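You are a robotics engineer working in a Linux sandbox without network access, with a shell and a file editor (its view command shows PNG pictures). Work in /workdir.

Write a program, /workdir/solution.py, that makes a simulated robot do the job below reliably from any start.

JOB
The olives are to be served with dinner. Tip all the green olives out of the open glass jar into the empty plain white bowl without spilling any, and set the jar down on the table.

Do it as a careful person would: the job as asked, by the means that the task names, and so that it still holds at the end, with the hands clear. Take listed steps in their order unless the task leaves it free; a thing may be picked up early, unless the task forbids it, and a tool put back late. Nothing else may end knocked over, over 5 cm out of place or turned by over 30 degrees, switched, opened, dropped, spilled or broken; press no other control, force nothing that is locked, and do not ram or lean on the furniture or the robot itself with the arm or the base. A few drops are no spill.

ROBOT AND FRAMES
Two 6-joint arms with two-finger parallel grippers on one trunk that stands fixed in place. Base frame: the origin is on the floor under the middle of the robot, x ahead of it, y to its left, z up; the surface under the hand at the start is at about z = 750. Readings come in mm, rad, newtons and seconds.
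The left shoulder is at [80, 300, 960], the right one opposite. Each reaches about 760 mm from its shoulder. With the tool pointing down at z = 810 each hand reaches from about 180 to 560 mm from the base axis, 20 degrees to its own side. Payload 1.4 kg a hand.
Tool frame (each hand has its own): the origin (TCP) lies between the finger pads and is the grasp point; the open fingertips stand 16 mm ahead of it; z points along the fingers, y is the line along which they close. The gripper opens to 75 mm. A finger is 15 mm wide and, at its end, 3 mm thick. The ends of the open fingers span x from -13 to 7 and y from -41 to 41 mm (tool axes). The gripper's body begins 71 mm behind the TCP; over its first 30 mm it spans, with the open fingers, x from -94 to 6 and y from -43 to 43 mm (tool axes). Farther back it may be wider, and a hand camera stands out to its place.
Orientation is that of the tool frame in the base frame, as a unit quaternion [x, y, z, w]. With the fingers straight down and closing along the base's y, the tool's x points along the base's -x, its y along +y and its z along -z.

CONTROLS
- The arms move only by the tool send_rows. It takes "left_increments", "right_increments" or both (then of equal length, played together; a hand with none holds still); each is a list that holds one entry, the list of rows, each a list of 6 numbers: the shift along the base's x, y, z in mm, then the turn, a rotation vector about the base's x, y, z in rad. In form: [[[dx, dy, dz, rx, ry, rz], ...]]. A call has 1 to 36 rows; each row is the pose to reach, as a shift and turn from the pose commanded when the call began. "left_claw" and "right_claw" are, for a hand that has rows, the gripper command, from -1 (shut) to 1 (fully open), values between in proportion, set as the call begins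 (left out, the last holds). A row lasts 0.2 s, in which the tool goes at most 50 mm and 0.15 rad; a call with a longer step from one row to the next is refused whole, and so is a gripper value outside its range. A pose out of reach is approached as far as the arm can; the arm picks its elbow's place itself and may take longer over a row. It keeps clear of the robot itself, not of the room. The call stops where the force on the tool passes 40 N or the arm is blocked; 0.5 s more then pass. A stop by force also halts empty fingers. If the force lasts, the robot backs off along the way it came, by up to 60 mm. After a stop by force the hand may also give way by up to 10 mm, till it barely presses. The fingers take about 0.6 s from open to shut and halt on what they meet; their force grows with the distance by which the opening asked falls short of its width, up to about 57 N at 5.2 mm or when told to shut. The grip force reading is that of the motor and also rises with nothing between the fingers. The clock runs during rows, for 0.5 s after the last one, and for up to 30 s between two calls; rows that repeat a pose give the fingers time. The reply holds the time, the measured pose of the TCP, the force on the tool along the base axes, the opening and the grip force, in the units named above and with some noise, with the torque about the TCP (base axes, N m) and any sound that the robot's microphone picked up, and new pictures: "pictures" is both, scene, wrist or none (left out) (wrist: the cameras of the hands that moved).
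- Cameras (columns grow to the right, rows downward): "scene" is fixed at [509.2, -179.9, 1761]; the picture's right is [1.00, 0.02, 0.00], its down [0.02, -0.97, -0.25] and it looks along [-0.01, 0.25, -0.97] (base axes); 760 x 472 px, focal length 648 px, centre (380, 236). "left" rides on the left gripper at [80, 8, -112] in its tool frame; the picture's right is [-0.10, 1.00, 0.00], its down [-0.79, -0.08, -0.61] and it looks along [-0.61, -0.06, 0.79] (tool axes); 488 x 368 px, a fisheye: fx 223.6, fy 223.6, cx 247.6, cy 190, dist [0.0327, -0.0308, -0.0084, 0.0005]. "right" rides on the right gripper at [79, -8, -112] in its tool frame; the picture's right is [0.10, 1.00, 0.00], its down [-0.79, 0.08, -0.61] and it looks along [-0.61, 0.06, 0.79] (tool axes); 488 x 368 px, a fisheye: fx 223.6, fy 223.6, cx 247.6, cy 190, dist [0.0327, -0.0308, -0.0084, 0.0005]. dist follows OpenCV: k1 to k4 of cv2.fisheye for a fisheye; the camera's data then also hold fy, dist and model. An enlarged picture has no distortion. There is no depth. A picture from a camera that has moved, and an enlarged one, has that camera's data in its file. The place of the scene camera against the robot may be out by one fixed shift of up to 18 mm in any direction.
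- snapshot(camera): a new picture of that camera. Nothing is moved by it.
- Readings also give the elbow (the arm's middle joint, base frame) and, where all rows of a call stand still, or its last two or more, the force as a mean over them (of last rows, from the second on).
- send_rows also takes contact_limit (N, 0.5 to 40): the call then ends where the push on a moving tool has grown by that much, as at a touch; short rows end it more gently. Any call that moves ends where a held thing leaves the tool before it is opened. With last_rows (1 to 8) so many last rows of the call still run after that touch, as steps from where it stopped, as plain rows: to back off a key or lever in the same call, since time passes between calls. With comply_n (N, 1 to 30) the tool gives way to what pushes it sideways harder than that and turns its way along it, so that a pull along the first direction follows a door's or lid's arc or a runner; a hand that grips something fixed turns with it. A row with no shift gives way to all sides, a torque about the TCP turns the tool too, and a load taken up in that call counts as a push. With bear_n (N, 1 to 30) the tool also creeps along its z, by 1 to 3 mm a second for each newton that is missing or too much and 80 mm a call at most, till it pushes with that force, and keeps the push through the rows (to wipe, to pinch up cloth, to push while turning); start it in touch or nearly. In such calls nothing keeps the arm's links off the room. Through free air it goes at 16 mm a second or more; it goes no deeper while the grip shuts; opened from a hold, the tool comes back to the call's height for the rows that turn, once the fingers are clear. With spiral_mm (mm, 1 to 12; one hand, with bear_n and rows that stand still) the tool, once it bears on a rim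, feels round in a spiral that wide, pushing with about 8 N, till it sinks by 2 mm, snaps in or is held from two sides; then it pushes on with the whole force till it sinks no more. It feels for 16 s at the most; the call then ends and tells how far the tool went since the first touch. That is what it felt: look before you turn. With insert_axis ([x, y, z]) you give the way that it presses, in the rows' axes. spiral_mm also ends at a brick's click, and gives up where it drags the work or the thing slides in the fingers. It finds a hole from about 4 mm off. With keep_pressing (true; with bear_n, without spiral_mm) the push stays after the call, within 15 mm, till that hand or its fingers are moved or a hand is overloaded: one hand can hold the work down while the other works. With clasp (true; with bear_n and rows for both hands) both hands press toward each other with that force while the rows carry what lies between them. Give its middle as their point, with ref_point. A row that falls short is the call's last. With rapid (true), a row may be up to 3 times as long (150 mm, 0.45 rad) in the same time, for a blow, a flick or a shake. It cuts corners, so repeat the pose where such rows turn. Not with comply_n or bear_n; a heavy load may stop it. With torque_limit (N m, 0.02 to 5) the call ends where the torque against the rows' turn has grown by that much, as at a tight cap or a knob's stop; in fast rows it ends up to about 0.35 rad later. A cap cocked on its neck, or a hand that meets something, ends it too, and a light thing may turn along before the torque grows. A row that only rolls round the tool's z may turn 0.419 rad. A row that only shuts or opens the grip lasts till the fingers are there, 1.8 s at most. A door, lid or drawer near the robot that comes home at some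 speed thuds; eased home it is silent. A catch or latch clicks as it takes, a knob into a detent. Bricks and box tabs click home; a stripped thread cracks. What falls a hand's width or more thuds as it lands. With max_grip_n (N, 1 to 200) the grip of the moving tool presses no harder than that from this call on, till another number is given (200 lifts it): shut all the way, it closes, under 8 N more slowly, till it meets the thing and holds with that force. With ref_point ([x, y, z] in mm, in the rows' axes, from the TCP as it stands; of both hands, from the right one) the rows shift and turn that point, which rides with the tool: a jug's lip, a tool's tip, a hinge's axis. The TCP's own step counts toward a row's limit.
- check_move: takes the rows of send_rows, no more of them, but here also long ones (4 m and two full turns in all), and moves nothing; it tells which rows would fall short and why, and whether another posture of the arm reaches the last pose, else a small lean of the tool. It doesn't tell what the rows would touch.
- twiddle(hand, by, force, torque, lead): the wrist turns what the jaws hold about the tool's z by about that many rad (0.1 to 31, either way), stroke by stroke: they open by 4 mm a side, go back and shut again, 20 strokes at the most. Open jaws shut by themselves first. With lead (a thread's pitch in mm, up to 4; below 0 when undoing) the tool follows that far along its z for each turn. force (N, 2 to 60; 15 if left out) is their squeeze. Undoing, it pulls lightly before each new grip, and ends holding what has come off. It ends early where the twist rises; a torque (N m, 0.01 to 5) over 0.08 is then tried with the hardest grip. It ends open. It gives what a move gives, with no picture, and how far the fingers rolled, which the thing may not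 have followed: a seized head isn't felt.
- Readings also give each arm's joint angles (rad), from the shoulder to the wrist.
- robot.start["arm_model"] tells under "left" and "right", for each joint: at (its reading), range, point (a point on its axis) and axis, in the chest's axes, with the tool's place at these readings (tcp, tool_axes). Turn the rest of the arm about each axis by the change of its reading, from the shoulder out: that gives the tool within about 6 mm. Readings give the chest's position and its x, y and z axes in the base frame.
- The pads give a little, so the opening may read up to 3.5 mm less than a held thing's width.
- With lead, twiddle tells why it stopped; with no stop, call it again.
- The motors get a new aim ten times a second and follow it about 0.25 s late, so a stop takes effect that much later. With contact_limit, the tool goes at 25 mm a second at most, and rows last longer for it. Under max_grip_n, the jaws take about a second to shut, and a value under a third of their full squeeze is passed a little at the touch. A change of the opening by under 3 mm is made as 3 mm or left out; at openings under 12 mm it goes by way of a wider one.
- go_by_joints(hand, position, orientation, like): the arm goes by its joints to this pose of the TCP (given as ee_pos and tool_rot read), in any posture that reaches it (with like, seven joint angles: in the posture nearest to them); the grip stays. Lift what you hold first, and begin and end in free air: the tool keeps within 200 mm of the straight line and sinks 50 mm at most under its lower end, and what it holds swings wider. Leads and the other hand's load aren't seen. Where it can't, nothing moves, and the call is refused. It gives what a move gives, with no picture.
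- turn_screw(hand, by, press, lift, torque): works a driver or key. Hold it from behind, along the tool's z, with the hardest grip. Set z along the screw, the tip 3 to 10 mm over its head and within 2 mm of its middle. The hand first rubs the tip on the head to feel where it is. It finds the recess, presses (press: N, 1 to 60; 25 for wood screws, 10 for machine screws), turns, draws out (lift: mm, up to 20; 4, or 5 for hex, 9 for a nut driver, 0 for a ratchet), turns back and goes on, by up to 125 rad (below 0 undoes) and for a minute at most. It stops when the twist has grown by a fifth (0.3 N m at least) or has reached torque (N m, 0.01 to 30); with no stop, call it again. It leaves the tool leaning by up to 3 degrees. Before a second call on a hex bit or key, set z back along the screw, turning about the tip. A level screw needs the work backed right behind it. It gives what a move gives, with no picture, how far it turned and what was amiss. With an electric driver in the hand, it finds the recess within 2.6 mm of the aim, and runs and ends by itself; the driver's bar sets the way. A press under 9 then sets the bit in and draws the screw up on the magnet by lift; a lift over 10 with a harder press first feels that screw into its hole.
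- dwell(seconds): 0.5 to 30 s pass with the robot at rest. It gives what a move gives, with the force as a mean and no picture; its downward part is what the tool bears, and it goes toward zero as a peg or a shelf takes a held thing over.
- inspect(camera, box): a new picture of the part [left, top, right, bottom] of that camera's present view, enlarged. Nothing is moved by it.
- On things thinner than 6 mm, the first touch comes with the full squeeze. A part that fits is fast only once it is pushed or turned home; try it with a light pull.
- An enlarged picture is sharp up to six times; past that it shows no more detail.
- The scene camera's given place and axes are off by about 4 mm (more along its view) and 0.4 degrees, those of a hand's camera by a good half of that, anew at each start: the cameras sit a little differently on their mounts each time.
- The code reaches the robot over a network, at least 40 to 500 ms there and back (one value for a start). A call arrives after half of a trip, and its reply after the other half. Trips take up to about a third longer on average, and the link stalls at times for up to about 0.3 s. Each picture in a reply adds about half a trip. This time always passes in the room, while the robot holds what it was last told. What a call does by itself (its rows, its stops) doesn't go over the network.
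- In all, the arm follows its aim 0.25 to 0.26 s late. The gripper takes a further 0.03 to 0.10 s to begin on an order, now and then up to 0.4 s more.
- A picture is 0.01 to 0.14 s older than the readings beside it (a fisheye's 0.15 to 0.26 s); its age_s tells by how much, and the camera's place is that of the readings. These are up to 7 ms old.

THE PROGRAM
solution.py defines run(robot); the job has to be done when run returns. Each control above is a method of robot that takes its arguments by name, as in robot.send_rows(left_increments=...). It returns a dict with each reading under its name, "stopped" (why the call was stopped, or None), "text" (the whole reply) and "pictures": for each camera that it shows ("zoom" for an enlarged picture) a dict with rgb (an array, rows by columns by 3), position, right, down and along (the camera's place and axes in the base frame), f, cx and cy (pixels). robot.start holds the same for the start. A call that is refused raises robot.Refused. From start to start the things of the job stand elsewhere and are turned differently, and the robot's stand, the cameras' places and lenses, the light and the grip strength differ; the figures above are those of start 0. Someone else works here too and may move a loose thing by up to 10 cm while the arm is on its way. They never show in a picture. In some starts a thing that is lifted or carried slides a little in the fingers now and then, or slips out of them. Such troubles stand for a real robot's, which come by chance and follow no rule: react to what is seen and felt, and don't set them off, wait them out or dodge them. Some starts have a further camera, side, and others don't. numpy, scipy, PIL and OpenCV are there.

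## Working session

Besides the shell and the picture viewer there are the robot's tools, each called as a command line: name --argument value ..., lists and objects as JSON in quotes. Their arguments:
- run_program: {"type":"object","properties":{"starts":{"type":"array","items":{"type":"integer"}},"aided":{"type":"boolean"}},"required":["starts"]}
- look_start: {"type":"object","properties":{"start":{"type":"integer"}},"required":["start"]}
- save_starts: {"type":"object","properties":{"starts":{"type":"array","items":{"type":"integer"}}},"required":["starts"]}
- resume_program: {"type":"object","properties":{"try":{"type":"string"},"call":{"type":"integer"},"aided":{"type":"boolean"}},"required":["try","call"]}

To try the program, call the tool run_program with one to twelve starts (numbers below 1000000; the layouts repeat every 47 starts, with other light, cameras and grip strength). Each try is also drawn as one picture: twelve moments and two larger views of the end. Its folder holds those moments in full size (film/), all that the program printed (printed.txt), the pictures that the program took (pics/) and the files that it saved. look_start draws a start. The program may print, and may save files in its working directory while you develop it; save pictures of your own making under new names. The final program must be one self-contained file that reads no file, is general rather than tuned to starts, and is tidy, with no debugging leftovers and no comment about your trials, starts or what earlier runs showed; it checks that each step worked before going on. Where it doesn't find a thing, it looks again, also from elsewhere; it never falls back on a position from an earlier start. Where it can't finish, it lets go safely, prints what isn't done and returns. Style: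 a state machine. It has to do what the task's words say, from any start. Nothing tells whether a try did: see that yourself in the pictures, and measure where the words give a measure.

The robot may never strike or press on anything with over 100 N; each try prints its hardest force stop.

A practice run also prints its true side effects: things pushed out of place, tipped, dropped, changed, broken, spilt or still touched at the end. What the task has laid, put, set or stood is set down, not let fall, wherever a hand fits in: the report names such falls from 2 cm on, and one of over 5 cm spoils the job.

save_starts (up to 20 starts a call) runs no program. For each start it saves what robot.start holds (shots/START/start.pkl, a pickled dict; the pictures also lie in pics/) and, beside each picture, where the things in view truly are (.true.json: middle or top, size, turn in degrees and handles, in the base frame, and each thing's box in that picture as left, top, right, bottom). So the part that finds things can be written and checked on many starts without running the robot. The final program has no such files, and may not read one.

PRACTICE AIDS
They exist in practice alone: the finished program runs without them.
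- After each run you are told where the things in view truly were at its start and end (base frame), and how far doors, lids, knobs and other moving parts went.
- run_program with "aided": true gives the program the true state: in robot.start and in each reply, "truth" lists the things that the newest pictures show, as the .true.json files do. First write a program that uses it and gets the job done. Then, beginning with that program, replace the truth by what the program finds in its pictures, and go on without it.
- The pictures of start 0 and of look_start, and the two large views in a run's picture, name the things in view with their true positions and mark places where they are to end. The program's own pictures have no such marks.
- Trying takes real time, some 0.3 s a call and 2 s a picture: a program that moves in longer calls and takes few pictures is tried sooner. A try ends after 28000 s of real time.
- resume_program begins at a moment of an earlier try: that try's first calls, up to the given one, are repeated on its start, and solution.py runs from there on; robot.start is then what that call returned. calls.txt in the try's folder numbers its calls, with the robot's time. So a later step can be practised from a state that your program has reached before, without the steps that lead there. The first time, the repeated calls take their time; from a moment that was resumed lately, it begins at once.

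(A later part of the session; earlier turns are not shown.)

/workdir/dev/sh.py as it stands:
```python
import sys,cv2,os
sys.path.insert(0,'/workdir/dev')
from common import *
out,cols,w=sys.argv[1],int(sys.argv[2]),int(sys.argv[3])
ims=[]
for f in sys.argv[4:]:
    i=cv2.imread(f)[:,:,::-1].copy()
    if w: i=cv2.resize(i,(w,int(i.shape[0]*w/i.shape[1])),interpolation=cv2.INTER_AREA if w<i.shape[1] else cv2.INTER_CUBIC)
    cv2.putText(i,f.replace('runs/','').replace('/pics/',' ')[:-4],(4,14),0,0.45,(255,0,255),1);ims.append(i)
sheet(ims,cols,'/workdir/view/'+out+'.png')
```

```bash
cd /workdir && ls runs/025_start3 runs/025_start3/film runs/029_start16 && ls runs/029_start16/pics | head -20 && cat runs/029_start16/printed.txt | cut -c1-200 | head -30; cat runs/029_start3/printed.txt | cut -c1-200 | head -30; cat dev/p3.py dev/p4.py dev/lay.py
```

```text
runs/025_start3:
calls.txt
film
film.png
fits.txt
log.txt
pics
printed.txt
solution.py

runs/025_start3/film:
00_0s.png
01_13s.png
02_21s.png
03_41s.png
04_52s.png
05_70s.png
06_77s.png
07_98s.png
08_115s.png
09_141s.png
10_153s.png
11_177s.png

runs/029_start16:
calls.txt
film
film.png
pics
printed.txt
solution.py
000_left.json
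000_left.png
000_right.json
000_right.png
000_scene.json
000_scene.png
001_zoom.json
001_zoom.png
004_zoom.json
004_zoom.png
008_scene.json
008_scene.png
011_zoom.json
011_zoom.png
012_scene.json
012_scene.png
014_zoom.json
014_zoom.png
017_zoom.json
017_zoom.png
s 2 d 15: s 7.3 d 22.1 phi 13 yaw 43 gap 63.2 | 12: 1 63.0 | 25: 2 63.0 | 40: 7 63.0 back 1
s 2 d 15: s -3.0 d 8.8 phi 15 yaw 30 gap 60.9 | 12: 5 60.3 stopped in row 7 (left hand): the held thing left the tool; 
s 6 d 15: s 4.3 d 15.0 phi 16 yaw 321 gap 65.7 | 12: 0 64.0 | 25: 9 63.0 back 2
s 6 d 15: s 3.7 d 13.9 phi 16 yaw 303 gap 64.3 | 12: 1 63.0 | 25: 12 63.0 back 2
s 9 d 15: s 9.0 d 16.6 phi 15 yaw 310 gap 64.3 | 12: 2 64.0 | 25: 1 64.0 | 40: 1 64.0 back 1
s 9 d 15: s 7.2 d 13.7 phi 16 yaw 302 gap 65.1 | 12: 3 65.1 | 25: 12 65.1 back 1
s 12 d 15: s 7.1 d 10.9 phi 14 yaw 292 gap 63.0 | 12: 0 63.0 | 25: 0 63.0 | 40: 7 63.0 back 3
s 12 d 15: s 10.5 d 13.7 phi 15 yaw 271 gap 65.1 | 12: 1 65.1 | 25: 13 65.1 back 2
s 15 d 15: s 12.9 d 12.1 phi 15 yaw 261 gap 64.5 | 12: 6 64.5 | 25: 20 63.6 back 2
s 15 d 15: s 11.9 d 12.8 phi 17 yaw 243 gap 65.1 | 12: 2 65.1 | 25: 4 65.1 | 40: 22 64.9 back 3
s 9 d 15: s 13.3 d 22.4 phi 4 yaw 246 gap 63.8 | 12: 1 64.0 | 25: 0 63.8 | 40: 24 63.0 back 3
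s 9 d 15: s 13.4 d 23.8 phi 4 yaw 243 gap 64.7 | 12: 1 64.5 stopped in row 1 (left hand): the held thing left the tool; 
s 12 d 17: s 9.8 d 13.6 phi 29 yaw 265 gap 64.9 | 12: 1 64.9 | 25: 3 64.7 | 40: 31 63.6 back 0
s 12 d 17: s 11.2 d 17.5 phi 26 yaw 243 gap 65.1 | 12: 1 65.1 | 25: 1 65.1 | 40: 14 65.1 back 1
s 2 d 15: s 4.6 d 21.4 phi 11 yaw 53 gap 60.7 stopped in row 7 (left hand): the held thing left the tool; 
import sys; sys.path.insert(0,'/workdir/dev')
from sol import *
from lay import layouts
np.set_printoptions(suppress=True,precision=1,linewidth=170)
L=Arm((60,300,960));Rr=Arm((60,-300,960))
held=POURING_GRIP.jar;com=held.place-68*held.axis
print(held,FETCHING_GRIPS[0].jar)
def sagang(arm,po,W=6.5,com=com):
    q=arm.joints(po);s=arm.sag(q,com);qc=q+W*s-0.5*PLAY*np.tanh(s*STIFFNESS/30)
    return Rotation.from_matrix(arm.frames(qc)[1]@arm.frames(q)[1].T).magnitude(),qc
for r in range(380,800,20):
    rim=np.array([60+r,300,822.]);row=[]
    for w in (-80,80,75,65,58,50,42,30,15):
        ps=[pouring(L,held,rim,w*DEGREE,t) for t in np.linspace(POUR_START,POUR_END,6)]
        ok=all(L.reaches(p) for p in ps)
        lim=max((np.abs(sagang(L,p)[1][3:])-WRIST_LIMITS).max() for p in ps)
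        row.append('%3d/%3d%s'%(1000*max(sagang(L,p)[0] for p in ps[:3]),ps[0][1],'!' if lim>0 else ' ') if ok else '   .    ')
    print(r,*row,'|',[int(can_grip(L,g,rim,0)) for g in [POURING_GRIP]+FETCHING_GRIPS])
for t in (76,90,110,135,150,158):
    p=pouring(L,held,np.array([700,300,822.]),65*DEGREE,t*DEGREE);pp,R=L.pose(p)
    print(t,p[1:3],p[[0,3,4,5]]/DEGREE,L.joints(p)/DEGREE,pp+R@held.place,angle_between(R@held.axis,UP)/DEGREE,pp+R@[80,8,-112])
import sys; sys.path.insert(0,'/workdir/dev')
from sol import *
from lay import layouts
from common import load
np.set_printoptions(suppress=True,precision=0,linewidth=200)
class Rb:
    start=load(0)
    class Refused(Exception): pass
def sagang(arm,po,com,W=6.5):
    q=arm.joints(po);s=arm.sag(q,com);qc=q+W*s-0.5*PLAY*np.tanh(s*STIFFNESS/30)
    return Rotation.from_matrix(arm.frames(qc)[1]@arm.frames(q)[1].T).magnitude()
def setp(h,po):
    p,R=h.arm.pose(po);h.reply=dict(h.reply);h.reply[h.side+'_ee_pos']=p;h.reply[h.side+'_tool_rot']=Rotation.from_matrix(R).as_quat()
for s,(J,B,T) in layouts().items():
    if s>46: break
    j=Job(Rb());j.jar=at_height(J,750);j.bowl=at_height(B,750);j.lid=at_height(T['lid']['centre'],750)
    st=j.plan();out=[s,st.__name__[:4],j.pourer.side[0],j.hand.side[0],j.grip.wrist[:1]/DEGREE]
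    if j.grip is not POURING_GRIP:
        S=free_spot(j.pourer.arm,j.jar,j.bowl,j.lid);j.seen=Sighting(1,at_height(J,890));j.held=j.grip.jar
        po=raised(j.standing_at(S),22)
        out+=[S[:2],'len %d bowl %d/%d lid %d/%d sag %.3f'%(apart(S,J),apart(S,B),distance_to_line(j.bowl,j.jar,S),apart(S,j.lid),distance_to_line(j.lid,j.jar,S),sagang(j.hand.arm,po,j.held.place-68*j.held.axis)),j.hand.arm.reaches(po)]
        p0=j.pourer;j.jar=S;j.plan();out+=[j.grip is POURING_GRIP and j.pourer is p0]
    h=j.pourer;held=POURING_GRIP.jar;rim=j.bowl+76*UP;sty=choose_style(h.arm,held,rim);way=way_to_bowl(h.arm,held,rim,sty)
    setp(h,way[0]);path=h.path(way[1:],30,0.1);com=held.place-68*held.axis
    F=[h.arm.frames(q) for q in path]
    out+=['| w',sty.swing,'pen %d'%sty.penalty,'rows',len(path),'sag %.3f %.3f'%(sagang(h.arm,way[0],com),sagang(h.arm,way[-1],com)),'tilt %d'%(max(angle_between(f[1]@held.axis,UP) for f in F)/DEGREE),'q4 %d'%(min(q[3] for q in path)/DEGREE),'off %d'%max(apart(f[0]+f[1]@held.place,B) for f in F if angle_between(f[1]@held.axis,UP)>1.2),'x %d'%max((f[0]+f[1]@(held.place-133*held.axis))[0] for f in F)]
    print(*out)
import sys; sys.path.insert(0,'/workdir/dev')
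from common import *
def layouts():
    out={}
    for s in starts():
        T=truth(s)
        if 'jar of green olives' in T and 'cereal bowl' in T: out[s]=(np.array(T['jar of green olives']['centre'][:2]),np.array(T['cereal bowl']['centre'][:2]),T)
    return out
if __name__=='__main__':
  for s,(J,B,T) in layouts().items():
    n=np.linalg.norm
    print(s,J,B,'JL %d JR %d BL %d BR %d JB %d'%(n(J-[60,300]),n(J-[60,-300]),n(B-[60,300]),n(B-[60,-300]),n(J-B)),'lid',T.get('lid',{}).get('centre'))
```

View /workdir/start0/pics/000_scene.png

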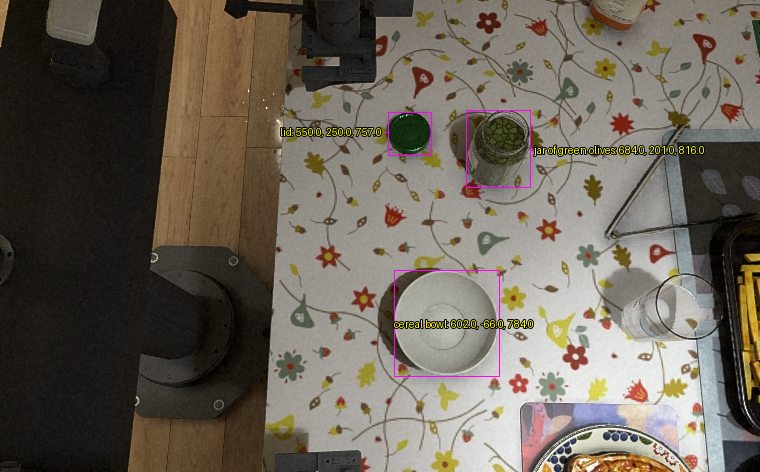

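View /workdir/runs/025_start3/film.png

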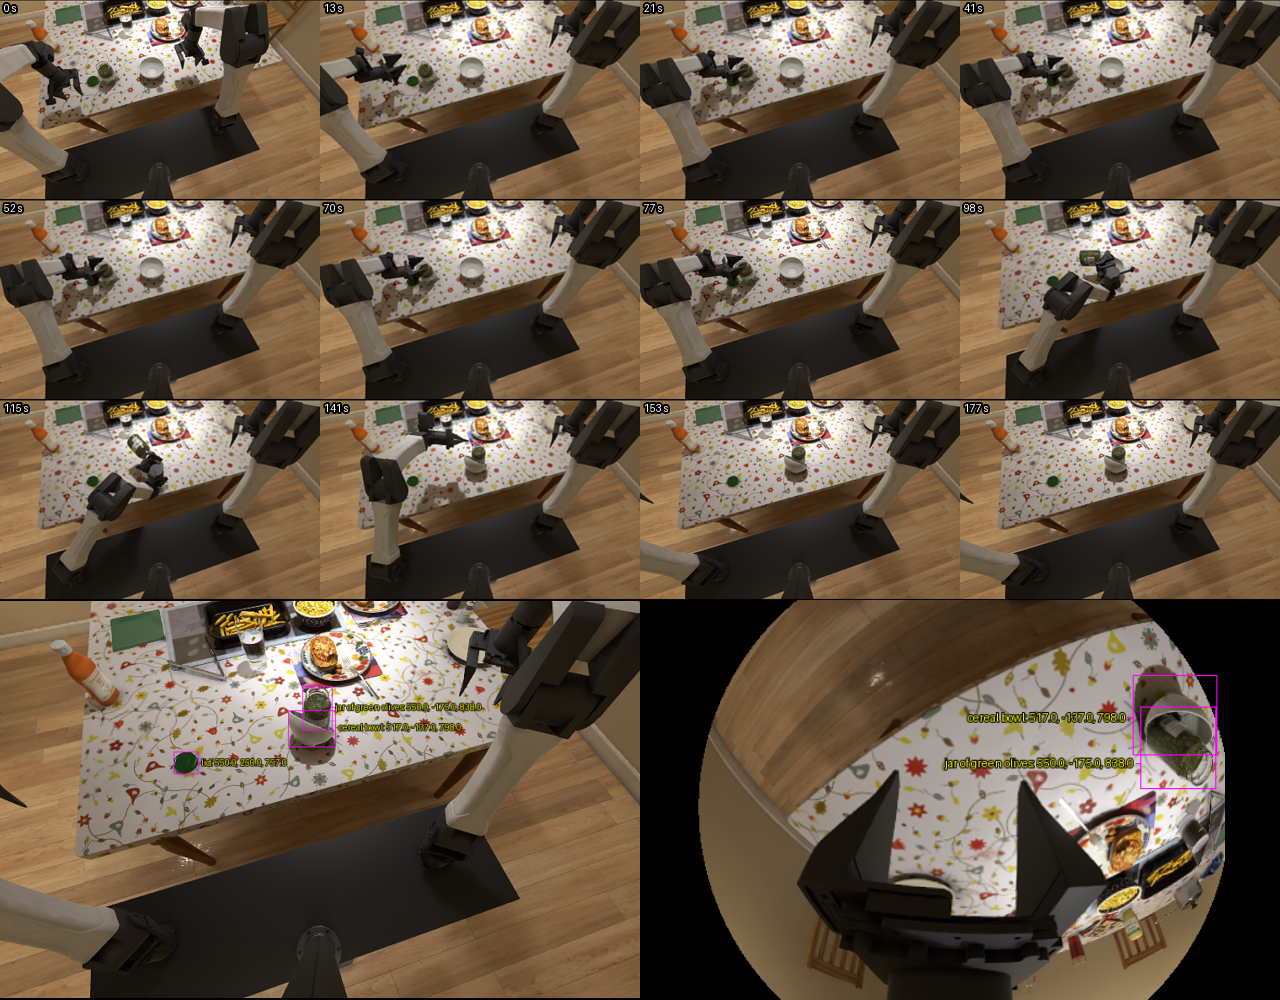

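```bash
cd /workdir && cut -c1-230 runs/025_start3/log.txt | sed 's/\.0,/,/g; s/\.0\]/]/g; s/  */ /g' | sed -n 12,75p; cat runs/028_start16/printed.txt | cut -c1-160; cat runs/028_start3/printed.txt | cut -c1-160
```

```text
 #6 move t 13.4 n 23 [527.8 212.3 952.6] err [-0.7 0.6 0.6] wr [ 83.9 -74.6 -96.2] sag 0.023 W 0.0 gap 75.1 J[534, 143, 816] tilt 0 low 750.0 B[499, -116, 784]
 #7 find_jar q 0.56 [534. 142. 750.] [0. 0.] 0.0s J[534, 143, 816] tilt 0 low 750.0 B[499, -116, 784]
 #7 fit_mouth q 0.84 [530.4 141.2 882.1] [-2.8 -0.5] off [-40.1 12.7 90.5] lean [0.7 0.5 2.6] from guess [-3.6 -0.8 -6.9] 0.5s J[534, 143, 816] tilt 0 low 750.0 B[499, -116, 784]
 #8 find_bowl q 0.80 [ 510. -120. 750.] [0. 0.] 0.0s J[534, 143, 816] tilt 0 low 750.0 B[499, -116, 784]
 #8 find_lid q 0.86 [558. 242. 750.] [0. 0.] 0.0s J[534, 143, 816] tilt 0 low 750.0 B[499, -116, 784]
== grasp #8 left jar [530.4 141.2 750. ] bowl [ 510. -120. 750.] lid [558. 242. 750.] 
 #9 move t 16.8 n 9 [528.7 134. 922.3] err [-1.5 -0.5 0.3] wr [ 83.8 -74.7 -93.5] sag 0.010 W 0.0 gap 75.1 J[534, 143, 816] tilt 0 low 750.0 B[499, -116, 784]
 #10 fit_mouth q 0.91 [529.2 140.3 886.6] [-4.3 -4.7] off [-26.6 1.1 7.7] lean [ 0.4 -4.3 1.6] from guess [-1.1 -0.9 4.5] 0.5s J[534, 143, 816] tilt 0 low 750.0 B[499, -116, 784]
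 #11 move t 19.1 n 5 [528.3 132.7 914.2] err [-0.5 -0.3 -1.9] wr [ 84.6 -70.5 -91.4] sag 0.026 W 0.0 gap 75.1 J[534, 143, 816] tilt 0 low 750.0 B[499, -116, 784]
 #12 move t 21.5 n 9 [528.6 132.6 893.9] err [-0.2 -0.4 -0.2] wr [ 84. -70.3 -91.9] sag 0.013 W 0.0 gap 75.1 J[534, 143, 816] tilt 0 low 750.0 B[499, -116, 784]
 #13 fit_mouth q 0.83 [528.1 140.3 884.9] [-4.7 -0.9] off [-1.6 1. 0.1] lean [0.1 3.9 0.5] from guess [-1.1 -0. -1.7] 0.3s J[534, 143, 816] tilt 0 low 750.0 B[499, -116, 784]
 #14 move t 23.5 n 5 [526. 134.1 889.2] err [-1.6 0.6 -3.6] wr [ 84.4 -74.2 -91.1] sag 0.008 W 0.0 gap 75.1 J[534, 143, 816] tilt 0 low 750.0 B[499, -116, 784]
 #15 move t 25.1 n 5 [528. 133.3 893.7] err [ 0.4 -0.2 0.9] wr [ 84.1 -74.2 -91.5] sag 0.012 W 0.0 gap 75.1 J[534, 143, 816] tilt 0 low 750.0 B[499, -116, 784]
 #16 fit_mouth q 0.81 [528.5 140.7 883.8] [-4.9 1.6] off [-2.2 0.2 -0.1] lean [0.1 2.5 0.3] from guess [ 0.3 0.5 -1.1] 0.3s J[534, 143, 816] tilt 0 low 750.0 B[499, -116, 784]
 #17 move t 27.2 n 5 [528.5 134.5 891.2] err [ 0.6 0.2 -0.7] wr [ 83.4 -76.6 -91.4] sag 0.010 W 0.0 gap 75.1 J[534, 143, 816] tilt 0 low 750.0 B[499, -116, 784]
 #18 fit_mouth q 0.83 [528.3 142.7 884.9] [-3.4 0.3] off [ 1.4 0.6 -2.2] lean [-0.5 -1.1 -1.7] from guess [-0.2 2. 1.1] 0.4s J[534, 143, 816] tilt 0 low 750.0 B[499, -116, 784]
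 #19 fingers -1 64.4 54.9 [528.6 134.5 891.6] J[534, 143, 817] tilt 0 low 750.0 B[499, -116, 784]
 #20 fit_mouth q 0.61 [529.1 141.3 882.2] [-1.7 2.4] off [-1.2 0.3 -0.1] lean [-1. 1. -3.7] from guess [ 0.8 -1.5 -2.7] 0.4s J[534, 143, 817] tilt 0 low 750.0 B[499, -116, 784]
 #21 fingers 1 75.1 0.1 [528.6 135. 890.3] J[534, 143, 816] tilt 0 low 750.0 B[499, -116, 784]
 #22 fit_mouth q 0.84 [528.6 142.8 884.9] [-3.3 0.3] off [ 2.4 0.4 -2. ] lean [-0.5 -1.4 -1.9] from guess [0.3 0. 0. ] 0.3s J[534, 143, 816] tilt 0 low 750.0 B[499, -116, 784]
== grasp #22 left jar [530.4 141.2 750. ] bowl [ 510. -120. 750.] lid [558. 242. 750.] 
 #23 move t 34.1 n 6 [525. 136.1 921.3] err [-3.3 -0.1 -5.7] wr [ 86.6 -75.5 -91.4] sag 0.022 W 0.0 gap 75.1 J[534, 143, 816] tilt 0 low 750.0 B[499, -116, 784]
 #24 move t 35.7 n 5 [530. 136. 930.2] err [ 1.7 -0.2 3.2] wr [ 82.5 -75.3 -93.7] sag 0.017 W 0.0 gap 75.1 J[534, 143, 816] tilt 0 low 750.0 B[499, -116, 784]
 #25 fit_mouth q 0.92 [530.8 142.9 886.6] [-5.4 -2.9] off [-34.4 1.9 8.7] lean [ 0.4 -2.9 1.5] from guess [2.3 0.1 1.7] 0.5s J[534, 143, 816] tilt 0 low 750.0 B[499, -116, 784]
 #26 move t 38.1 n 6 [529.5 136.1 919.9] err [-0.7 0.2 1.6] wr [ 84.3 -72.3 -90.7] sag 0.007 W 0.0 gap 75.1 J[534, 143, 816] tilt 0 low 750.0 B[499, -116, 784]
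 #27 move t 40.6 n 9 [529.6 134.9 896.6] err [-0.6 -1. 0.3] wr [ 83.3 -72.3 -91.1] sag 0.011 W 0.0 gap 75.1 J[534, 143, 816] tilt 0 low 750.0 B[499, -116, 784]
 #28 fit_mouth q 0.83 [528.8 141.1 884.1] [-5. 0.] off [-4.2 1.9 2.2] lean [-0.2 2.8 -0.6] from guess [-2.1 -1.8 -2.6] 0.3s J[534, 143, 816] tilt 0 low 750.0 B[499, -116, 784]
 #29 move t 42.6 n 5 [530.5 135.6 895.6] err [2.3 1.1 1.5] wr [ 82.7 -74.9 -90.9] sag 0.018 W 0.0 gap 75.1 J[534, 143, 816] tilt 0 low 750.0 B[499, -116, 784]
 #30 move t 44.2 n 5 [526.9 133.5 891.9] err [-1.3 -1. -2.2] wr [ 84.4 -75.5 -91.4] sag 0.015 W 0.0 gap 75.1 J[534, 143, 816] tilt 0 low 750.0 B[499, -116, 784]
 #31 move t 45.9 n 5 [527.6 135.8 892.6] err [-0.6 1.3 -1.5] wr [ 85.3 -75.1 -90.3] sag 0.028 W 0.0 gap 75.1 J[534, 143, 816] tilt 0 low 750.0 B[499, -116, 784]
 #32 fit_mouth q 0.83 [528.6 141.6 884. ] [-3.7 1.9] off [-0.4 -0.4 1. ] lean [-0.2 2. -0.7] from guess [-0.2 0.5 -0.1] 0.3s J[534, 143, 816] tilt 0 low 750.0 B[499, -116, 784]
 #33 move t 47.9 n 5 [528.7 134.2 894.7] err [ 0.5 -1. 0.5] wr [ 83.2 -77. -92.8] sag 0.026 W 0.0 gap 75.1 J[534, 143, 816] tilt 0 low 750.0 B[499, -116, 784]
 #34 fit_mouth q 0.84 [528.1 139.8 883.7] [-3.3 1.5] off [-2.5 1.2 1.3] lean [-0.2 -0.4 -0.8] from guess [-0.5 -1.8 -0.4] 0.3s J[534, 143, 816] tilt 0 low 750.0 B[499, -116, 784]
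 #35 fingers -1 64.4 55.6 [528.1 133.9 894.5] J[534, 143, 816] tilt 0 low 750.0 B[499, -116, 784]
 #36 fit_mouth q 0.62 [528. 138.9 882.2] [-3. 2.3] off [-3.7 0.9 2.1] lean [-0.3 -0. -1.2] from guess [-0.1 -0.9 -1.5] 0.4s J[534, 143, 816] tilt 0 low 750.0 B[499, -116, 784]
 #37 fingers 1 75.1 0.0 [527.9 134. 894.1] J[534, 143, 816] tilt 0 low 750.0 B[499, -116, 784]
 #38 fit_mouth q 0.83 [528. 140.4 884.9] [-3. 0.4] off [-0.9 0.4 0.1] lean [-0.3 -2. -0.9] from guess [-0.1 0.6 1.2] 0.3s J[534, 143, 816] tilt 0 low 750.0 B[499, -116, 784]
== grasp #38 left jar [530.4 141.2 750. ] bowl [ 510. -120. 750.] lid [558. 242. 750.] 
 #39 move t 54.7 n 6 [528.4 134.4 927.9] err [ 0.6 0.6 -1. ] wr [ 85.1 -75.6 -93. ] sag 0.024 W 0.0 gap 75.1 J[534, 143, 816] tilt 0 low 750.0 B[499, -116, 784]
 #40 fit_mouth q 0.90 [530. 141. 886.6] [-4.3 -3.6] off [-32.3 -0.4 8.3] lean [ 0.6 -4. 2.3] from guess [2. 0.6 1.7] 0.5s J[534, 143, 816] tilt 0 low 750.0 B[499, -116, 784]
 #41 move t 56.9 n 5 [530.2 133.8 920.3] err [ 0.6 -0.1 0.2] wr [ 83.7 -71.9 -91.5] sag 0.027 W 0.0 gap 75.1 J[534, 143, 816] tilt 0 low 750.0 B[499, -116, 784]
 #42 move t 59.3 n 9 [529.1 133.1 898.8] err [-0.5 -0.8 0.7] wr [ 83.5 -71.7 -92.4] sag 0.019 W 0.0 gap 75.1 J[534, 143, 816] tilt 0 low 750.0 B[499, -116, 784]
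 #43 fit_mouth q 0.82 [528.5 138.8 884.3] [-5.3 -2.1] off [-6.1 1.5 3.4] lean [0.3 1.3 1.1] from guess [-1.5 -2.1 -2.3] 0.3s J[534, 143, 816] tilt 0 low 750.0 B[499, -116, 784]
 #44 move t 61.4 n 5 [529.3 132.1 897.8] err [1.4 0.2 1.8] wr [ 83. -72.7 -91.6] sag 0.019 W 0.0 gap 75.1 J[534, 143, 816] tilt 0 low 750.0 B[499, -116, 784]
 #45 move t 63.0 n 5 [526.9 131.5 893.8] err [-1. -0.4 -2.2] wr [ 85.7 -73.3 -89.5] sag 0.010 W 0.0 gap 75.1 J[534, 143, 816] tilt 0 low 750.0 B[499, -116, 784]
 #46 move t 64.6 n 5 [528.1 132.1 893.2] err [ 0.2 0.2 -2.8] wr [ 84.4 -73. -90.1] sag 0.012 W 0.0 gap 75.1 J[534, 143, 816] tilt 0 low 750.0 B[499, -116, 784]
 #47 fit_mouth q 0.82 [528.3 139.7 884.5] [-5.3 0.7] off [-1.1 0.5 -0.4] lean [-0. 2.8 -0.2] from guess [-0.2 0.9 0.3] 0.3s J[534, 143, 816] tilt 0 low 750.0 B[499, -116, 784]
 #48 move t 66.6 n 5 [527.2 134.1 894.2] err [-0.5 0.9 -2.4] wr [ 84.7 -75.6 -90.7] sag 0.012 W 0.0 gap 75.1 J[534, 143, 816] tilt 0 low 750.0 B[499, -116, 784]
 #49 move t 68.2 n 5 [528.4 131.7 894.3] err [ 0.7 -1.5 -2.3] wr [ 82.9 -75.9 -91.8] sag 0.014 W 0.0 gap 75.1 J[534, 143, 816] tilt 0 low 750.0 B[499, -116, 784]
 #50 move t 69.8 n 5 [528.3 133.9 897.5] err [0.6 0.7 0.9] wr [ 84.6 -75.8 -90.3] sag 0.024 W 0.0 gap 75.1 J[534, 143, 816] tilt 0 low 750.0 B[499, -116, 784]
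 #51 fit_mouth q 0.84 [529.1 141.3 884. ] [-4.8 1.9] off [-5.5 0.3 0.5] lean [-0.1 1.2 -0.3] from guess [ 0.8 1.5 -0.6] 0.3s J[534, 143, 816] tilt 0 low 750.0 B[499, -116, 784]
 #52 fingers -1 64.4 54.5 [528.4 134.1 897.9] J[534, 143, 817] tilt 0 low 750.0 B[499, -116, 784]
 #53 fit_mouth q 0.60 [528.9 141.2 883.9] [-4.7 1.8] off [-5.8 0.6 0.9] lean [-0.1 1.3 -0.2] from guess [-0.2 -0.1 -0. ] 0.3s J[534, 143, 817] tilt 0 low 750.0 B[499, -116, 784]
== lift #53 left jar [530.4 141.2 750. ] bowl [ 510. -120. 750.] lid [558. 242. 750.] 
 #54 move t 76.2 n 15 [528.5 133.9 914.8] err [ 0.1 -0.2 -3.1] wr [ 84.4 -76.2 -90.8] sag 0.108 W 7.0 gap 64.4 J[534, 143, 832] tilt 0 low 765.0 B[499, -116, 784]
 #55 fit_mouth q 0.60 [528.8 140.7 900.2] [-4.7 2.2] off [-6.3 0.8 1.3] lean [-0. 1.1 -0.1] from guess [-0.2 -0.2 -0.6] 0.4s J[534, 143, 832] tilt 0 low 765.0 B[499, -116, 784]
== carry #55 left jar [530.4 141.2 750. ] bowl [ 510. -120. 750.] lid [558. 242. 750.] 
 #56 find_bowl q 0.79 [ 510. -120. 750.] [0. 0.] 0.0s J[534, 143, 832] tilt 0 low 765.0 B[499, -116, 784]
 #56 find_lid q 0.50 [552. 248. 750.] [0. 0.] 0.0s J[534, 143, 832] tilt 0 low 765.0 B[499, -116, 784]
 #57 move t 82.8 n 26 [ 470.5 -105.9 1015.7] err [-0.4 1.6 13. ] wr [ 39.3 -75.8 -99.6] sag 0.141 W 5.2 gap 64.4 J[523, -117, 946] tilt 36 low 858.0 B[499, -116, 784]
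 #58 move t 89.1 n 28 [ 479.2 -138.9 946.6] err [-0.7 -0.5 -4.1] wr [ 1.5 64.5 -105.3] sag 0.086 W 5.8 gap 64.4 J[507, -60, 916] tilt 74 low 843.0 B[499, -116, 784]
== aim #58 left jar [530.4 141.2 750. ] bowl [ 510. -120. 750.] lid [558. 242. 750.] Style(swing=65, nods=(0, -11), penalty=0) 
 #59 fit_mouth q 0.64 [ 471.7 -125.8 943.3] [-15.6 -52.9] off [-4.7 -0.1 -1.7] lean [-0.6 6.5 -2.3] from guess [-2.9 -1.6 1.3] 0.3s J[507, -60, 916] tilt 74 low 843.0 B[499, -116, 784]
 #60 fit_bowl q 0.39 [ 494.7 -115.7 821.1] [0. 0.] 0.3s J[507, -60, 916] tilt 74 low 843.0 B[499, -116, 784]
s 10 d 8: s 8.5 d 7.2 phi 17 yaw 43 gap 63.2 | 15: 1 63.2 | 30: 8 63.0 | 45: 9 63.0 back 2
s 10 d 13: s 8.9 d 12.0 phi 16 yaw 46 gap 63.8 | 15: 1 63.6 | 30: 2 63.6 | 45: 4 63.4 | 60: 15 63.0 back 1
s 10 d 17: s 7.2 d 12.7 phi 15 yaw 45 gap 63.0 | 15: 1 63.0 | 30: 1 63.0 | 45: 2 63.0 | 60: 7 63.0 back 1
s 16 d 8: s 15.5 d 9.0 phi 17 yaw 48 gap 63.8 | 15: 9 63.2 back 2
s 16 d 13: s 13.8 d 9.9 phi 17 yaw 45 gap 63.0 | 15: 2 63.0 | 30: 1 63.0 | 45: 1 63.0 | 60: 1 63.0 back 1
s 16 d 17: s 13.7 d 11.6 phi 17 yaw 46 gap 63.8 | 15: 2 63.8 | 30: 18 63.0 back 1
s 22 d 8: s 20.2 d 4.3 phi 19 yaw 47 gap 62.8 | 15: 0 62.8 | 30: 3 62.6 | 45: 17 62.6 back 1
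s 22 d 13: s 19.5 d 8.1 phi 19 yaw 45 gap 63.2 | 15: 2 63.0 | 30: 13 63.0 back 2
s 22 d 17: s 17.9 d 10.0 phi 18 yaw 44 gap 63.2 | 15: 1 63.2 | 30: 20 63.0 back 3
s 28 d 8: s 39.5 d 33.0 phi 12 yaw 45 gap 61.9 | 15: 0 61.9 | 30: 9 61.9 back 1
s 28 d 13: s 26.6 d 10.7 phi 16 yaw 46 gap 62.8 | 15: 5 62.6 | 30: 18 62.6 back 2
s 28 d 17: s 25.8 d 11.2 phi 18 yaw 46 gap 62.8 | 15: 2 62.8 | 30: 16 62.4 back 2
Traceback (most recent call last):
  File "solution.py", line 1091, in trial
    hand.move(P(dw,25),spin=0.05);hand.send([hand.aim]*8)
    ~~~~~~~~~^^^^^^^^^^^^^^^^^^^^
  File "solution.py", line 588, in move
    self.send(aims + [aims[-1], resting])
    ~~~~~~~~~^^^^^^^^^^^^^^^^^^^^^^^^^^^^
  File "solution.py", line 557, in send
    raise Halted(self.reply["stopped"])
<run_path>.Halted: stopped in row 10 (left hand): the held thing left the tool; the commanded pose is now the measured one

During handling of the above exception, another exception occurred:

Traceback (most recent call last):
  File "solution.py", line 1108, in run
    if not trial(job,s,d):return
           ~~~~~^^^^^^^^^
  File "solution.py", line 1099, in trial
    out.append(str(e)[:60]);hand.load=0;hand.move(raised(hand.posture(),40));hand.regain_command()
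                                        ~~~~~~~~~^^^^^^^^^^^^^^^^^^^^^^^^^^^
  File "solution.py", line 588, in move
    self.send(aims + [aims[-1], resting])
    ~~~~~~~~~^^^^^^^^^^^^^^^^^^^^^^^^^^^^
  File "solution.py", line 557, in send
    raise Halted(self.reply["stopped"])
<run_path>.Halted: stopped in row 1 (left hand): the held thing left the tool; the commanded pose is now the measured one
s 10 d 8: s 7.6 d 11.1 phi 11 yaw 55 gap 62.9 | 15: 0 62.9 | 30: 8 62.9 | 45: 22 62.9 back 2
s 10 d 13: s 19.0 d 24.4 phi 14 yaw 47 gap 63.3 | 15: 1 63.3 | 30: 6 63.3 | 45: 12 62.9 back 2
s 10 d 17: s 11.2 d 20.5 phi 11 yaw 44 gap 63.3 | 15: 1 63.3 | 30: 1 62.9 | 45: 4 62.9 | 60: 14 62.9 back 2
s 16 d 8: s 13.7 d 5.2 phi 18 yaw 46 gap 63.3 | 15: 1 62.9 | 30: 5 62.9 | 45: 8 62.9 | 60: 25 62.9 stopped in row 5 (left hand): the held thing left the tool; 
s 16 d 13: s 14.3 d 13.0 phi 15 yaw 58 gap 65.1 | 15: 1 65.1 | 30: 16 65.1 back 2
s 16 d 17: s 14.3 d 13.4 phi 16 yaw 57 gap 65.1 | 15: 2 65.1 | 30: 21 64.8 back 0
s 22 d 8: s 20.7 d 5.9 phi 16 yaw 53 gap 63.6 | 15: 1 63.6 | 30: 2 63.6 stopped in row 10 (left hand): the held thing left the tool;
s 22 d 13: s 27.4 d 21.5 phi 17 yaw 46 gap 62.9 | 15: 1 62.9 | 30: 7 62.9 | 45: 17 62.9 back 1
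s 22 d 17: s 19.5 d 13.0 phi 15 yaw 45 gap 63.3 | 15: 0 63.3 | 30: 1 63.3 | 45: 19 62.9 back 1
s 28 d 8: s 25.7 d 3.8 phi 17 yaw 46 gap 61.8 | 15: 7 61.8 | 30: 19 61.8 back 0
s 28 d 13: s 25.9 d 8.9 phi 18 yaw 45 gap 62.2 | 15: 7 62.2 | 30: 22 62.2 back 1
s 28 d 17: s 25.3 d 12.4 phi 17 yaw 45 gap 62.9 | 15: 1 62.9 | 30: 26 62.5 back 1
s 34 d 8: s 32.5 d 4.6 phi 17 yaw 44 gap 61.0 | 15: 1 61.0 | 30: 16 61.0 back 2
s 34 d 13: s 36.7 d 21.1 phi 13 yaw 45 gap 62.2 | 15: 8 62.2 | 30: 24 62.2 back 1
s 34 d 17: s 35.8 d 22.8 phi 16 yaw 44 gap 62.2 | 15: 8 62.2 | 30: 13 62.2 back 1
s 40 d 8: s 38.6 d 7.4 phi 14 yaw 44 gap 60.7 | 15: 0 60.3 | 30: 15 60.3 back 2
s 40 d 13: s 45.6 d 27.1 phi 15 yaw 45 gap 61.0 | 15: 10 61.0 back 1
s 40 d 17: s 45.8 d 30.9 phi 15 yaw 44 gap 61.4 | 15: 10 61.4 back 1
```

```bash
cd /workdir && ls runs/025_start3/pics | grep png | tr '\n' ' '; cut -c1-230 runs/025_start3/log.txt | sed 's/\.0,/,/g; s/\.0\]/]/g; s/  */ /g; s/B\[.*//' | sed -n 76,100p; P=runs/025_start3/pics; python3 dev/sh.py a 4 360 $P/053_zoom.png $P/059_zoom.png $P/060_left.png $(ls $P/06[1-9]_zoom.png $P/07*_zoom.png | head -5)
```

```text
000_left.png 000_right.png 000_scene.png 000_side.png 001_zoom.png 003_zoom.png 006_scene.png 009_zoom.png 010_scene.png 012_zoom.png 016_zoom.png 019_zoom.png 022_zoom.png 024_zoom.png 026_zoom.png 030_zoom.png 034_zoom.png 039_zoom.png 041_zoom.png 043_zoom.png 046_zoom.png 048_zoom.png 052_zoom.png 057_zoom.png 062_zoom.png 064_zoom.png 067_zoom.png 068_scene.png 073_zoom.png 074_left.png 078_zoom.png 081_zoom.png 083_zoom.png 086_zoom.png 089_zoom.png 101_scene.png 102_side.png 104_left.png 106_left.png 110_right.png 112_right.png == pour #60 left jar [530.4 141.2 750. ] bowl [ 510. -120. 750.] lid [558. 242. 750.] 
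 #61 move t 93.0 n 11 [ 508.8 -103.1 920.6] err [ 0.2 -1. -1.5] wr [ 1.2 64.5 -103.3] sag 0.094 W 6.0 gap 64.4 J[529, -25, 893] tilt 76 low 821.0 
 #62 move t 98.4 n 24 [ 507.1 -109.8 894.9] err [0.2 0.3 1.4] wr [ -0.2 64.9 -85.2] sag 0.087 W 5.8 gap 64.0 J[529, -27, 890] tilt 91 low 829.0 
 #63 fit_mouth q 0.61 [498.9 -96.9 896.1] [-12.3 -55.9] off [-4.7 -0.1 -1.6] lean [-0.3 7.3 -1.2] from guess [ 0.2 0. -0. ] 0.3s J[529, -27, 890] tilt 91 low 829.0 
 #64 move t 103.8 n 22 [ 505. -116.3 876.9] err [ -0.3 1.2 -10.6] wr [ -0.1 64.9 -68.6] sag 0.145 W 7.4 gap 63.3 J[567, -67, 873] tilt 88 low 813.0 
 #65 fit_mouth q 0.35 [ 489.8 -121.5 878. ] [-14.2 -52.7] off [ 11.6 -2.1 -11.5] lean [-0.5 8.1 -1.8] from guess [ -7.3 -17.3 -4.1] 0.3s J[567, -67, 873] tilt 88 low 813.0 
 #66 move t 109.1 n 21 [ 511.3 -108.2 891.6] err [ 1. -0.2 3.6] wr [ -4.9 65. -51.4] sag 0.143 W 6.9 gap 63.3 J[574, -59, 898] tilt 94 low 840.0 
 #67 fit_mouth q 0.28 [ 495.6 -113.6 891.3] [-14.1 -47.9] off [ 11.4 -1.8 -12. ] lean [-0.7 8.9 -2.5] from guess [-0.6 0.2 -0.2] 0.3s J[574, -59, 898] tilt 94 low 840.0 
 #68 move t 115.1 n 25 [ 508.1 -119. 886.9] err [ 0.7 -1. 2.3] wr [ -7.5 64.8 -30.1] sag 0.143 W 6.6 gap 62.9 J[572, -78, 906] tilt 100 low 851.0 
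 #69 fit_mouth q 0.15 [ 492.1 -124.2 886.2] [-15.9 -36. ] off [ 10.9 -2.4 -12.2] lean [-0.6 9.2 -2.1] from guess [-0.2 -0.2 0.8] 0.3s J[572, -78, 906] tilt 100 low 851.0 
 #70 move t 121.8 n 28 [ 503. -117.1 888.2] err [0.7 0.3 2. ] wr [-10.2 65.1 1.5] sag 0.143 W 6.3 gap 62.9 J[568, -94, 919] tilt 107 low 845.0 
 #71 fit_mouth q 0.09 [ 497.9 -114. 899.4] [-16.9 -12.2] off [-2.5 2.2 0.6] lean [-0.7 8. -2.6] from guess [10.7 7.3 14.2] 0.2s J[568, -94, 919] tilt 107 low 845.0 
== shake_out #71 left jar [530.4 141.2 750. ] bowl [ 510. -120. 750.] lid [558. 242. 750.] 
 #72 move t 129.0 n 31 [ 502.9 -118.2 886.7] err [ 0.6 -0.8 0.5] wr [-9.9 64.4 1.7] sag 0.143 W 6.2 gap 62.9 J[569, -96, 917] tilt 107 low 844.0 
== bring_back #72 left jar [530.4 141.2 750. ] bowl [ 510. -120. 750.] lid [558. 242. 750.] 
 #73 move t 134.6 n 25 [515.8 -86.3 904.4] err [ -0.4 -1.6 -12.5] wr [ 2.4 64.9 -101.6] sag 0.165 W 8.0 gap 62.9 J[577, -39, 879] tilt 78 low 809.0 
 #74 move t 141.3 n 31 [ 464.7 -102.9 1042.8] err [-6.2 4.6 40.1] wr [ 29.9 -79.5 -99.7] sag 0.000 W 0.0 gap 0.0 J[550, -175, 838] tilt 2 low 770.0 
== recover #74 left jar [530.4 141.2 750. ] bowl [ 510. -120. 750.] lid [558. 242. 750.] 
 #75 move t 143.3 n 7 [ 464.7 -103. 1010.6] err [-0. -0.1 0.6] wr [ 29.5 -79.5 -99.9] sag 0.014 W 0.0 gap 0.0 J[550, -175, 838] tilt 2 low 770.0 
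 #76 fingers 1 74.4 0.1 [ 464.7 -103. 1009.3] J[550, -175, 838] tilt 2 low 770.0 
 #77 move t 151.7 n 29 [ 336.7 495. 1009.8] err [ 1.4 2.3 -0.2] wr [89.4 0. 0.1] sag 0.009 W 0.0 gap 74.4 J[550, -175, 838] tilt 2 low 770.0 
== verify #79 left jar [530.4 141.2 750. ] bowl [ 510. -120. 750.] lid [558. 242. 750.] 
 #80 find_heap q 0.03 [ 550. -144. 750.] [0. 0.] 0.0s J[550, -175, 838] tilt 2 low 770.0 
 #80 find_jar q 0.13 [486. 208. 750.] [0. 0.] 0.0s J[550, -175, 838] tilt 2 low 770.0 
 #81 find_heap q 0.50 [ 550. -140. 750.] [0. 0.] 0.0s J[550, -175, 838] tilt 2 low 770.0 [ WARN:0@0.010] global loadsave.cpp:275 findDecoder imread_('runs/025_start3/pics/053_zoom.png'): can't open/read file: check file path/integrity
Traceback (most recent call last):
  File "/workdir/dev/sh.py", line 7, in <module>
    i=cv2.imread(f)[:,:,::-1].copy()
      ~~~~~~~~~~~~~^^^^^^^^^^
TypeError: 'NoneType' object is not subscriptable
```

View /workdir/view/a.png

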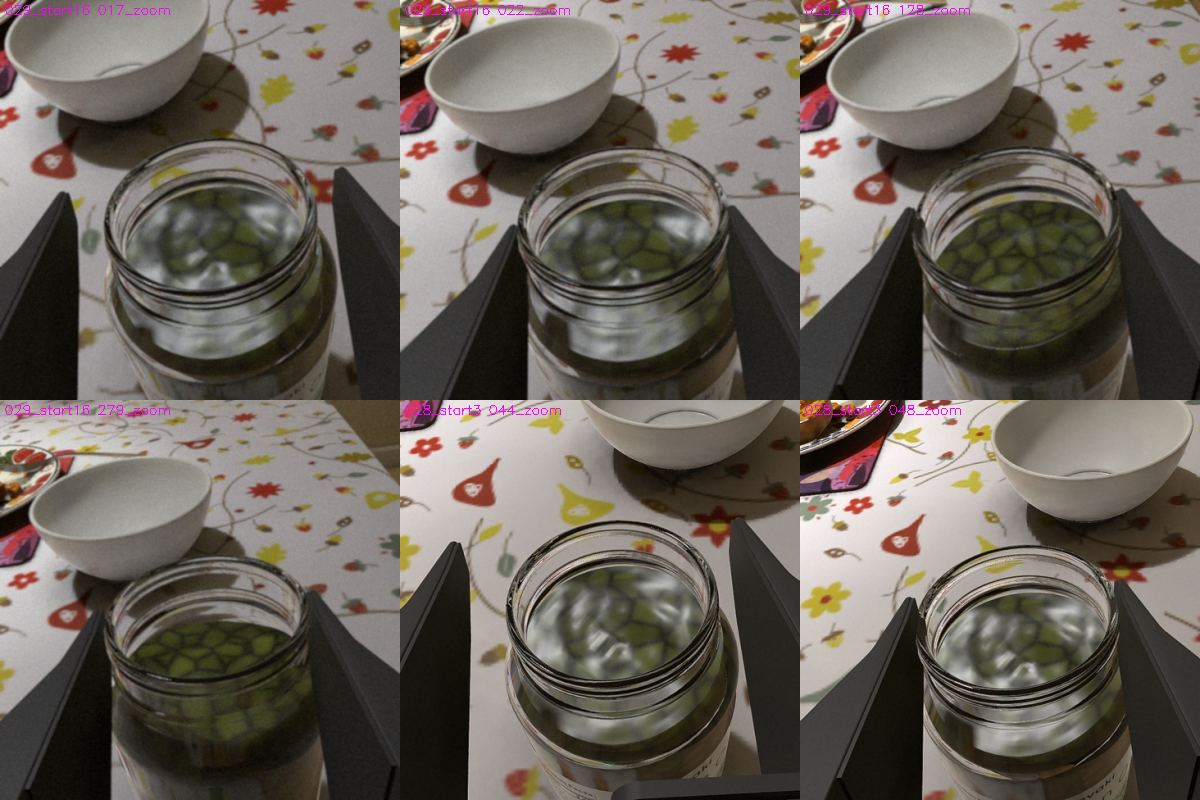

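```bash
cd /workdir && P=runs/025_start3/pics; python3 dev/sh.py a 4 360 $P/067_zoom.png $P/073_zoom.png $P/074_left.png $P/078_zoom.png $P/081_zoom.png $P/083_zoom.png $P/086_zoom.png $P/089_zoom.png
```

```text
(no output)
```

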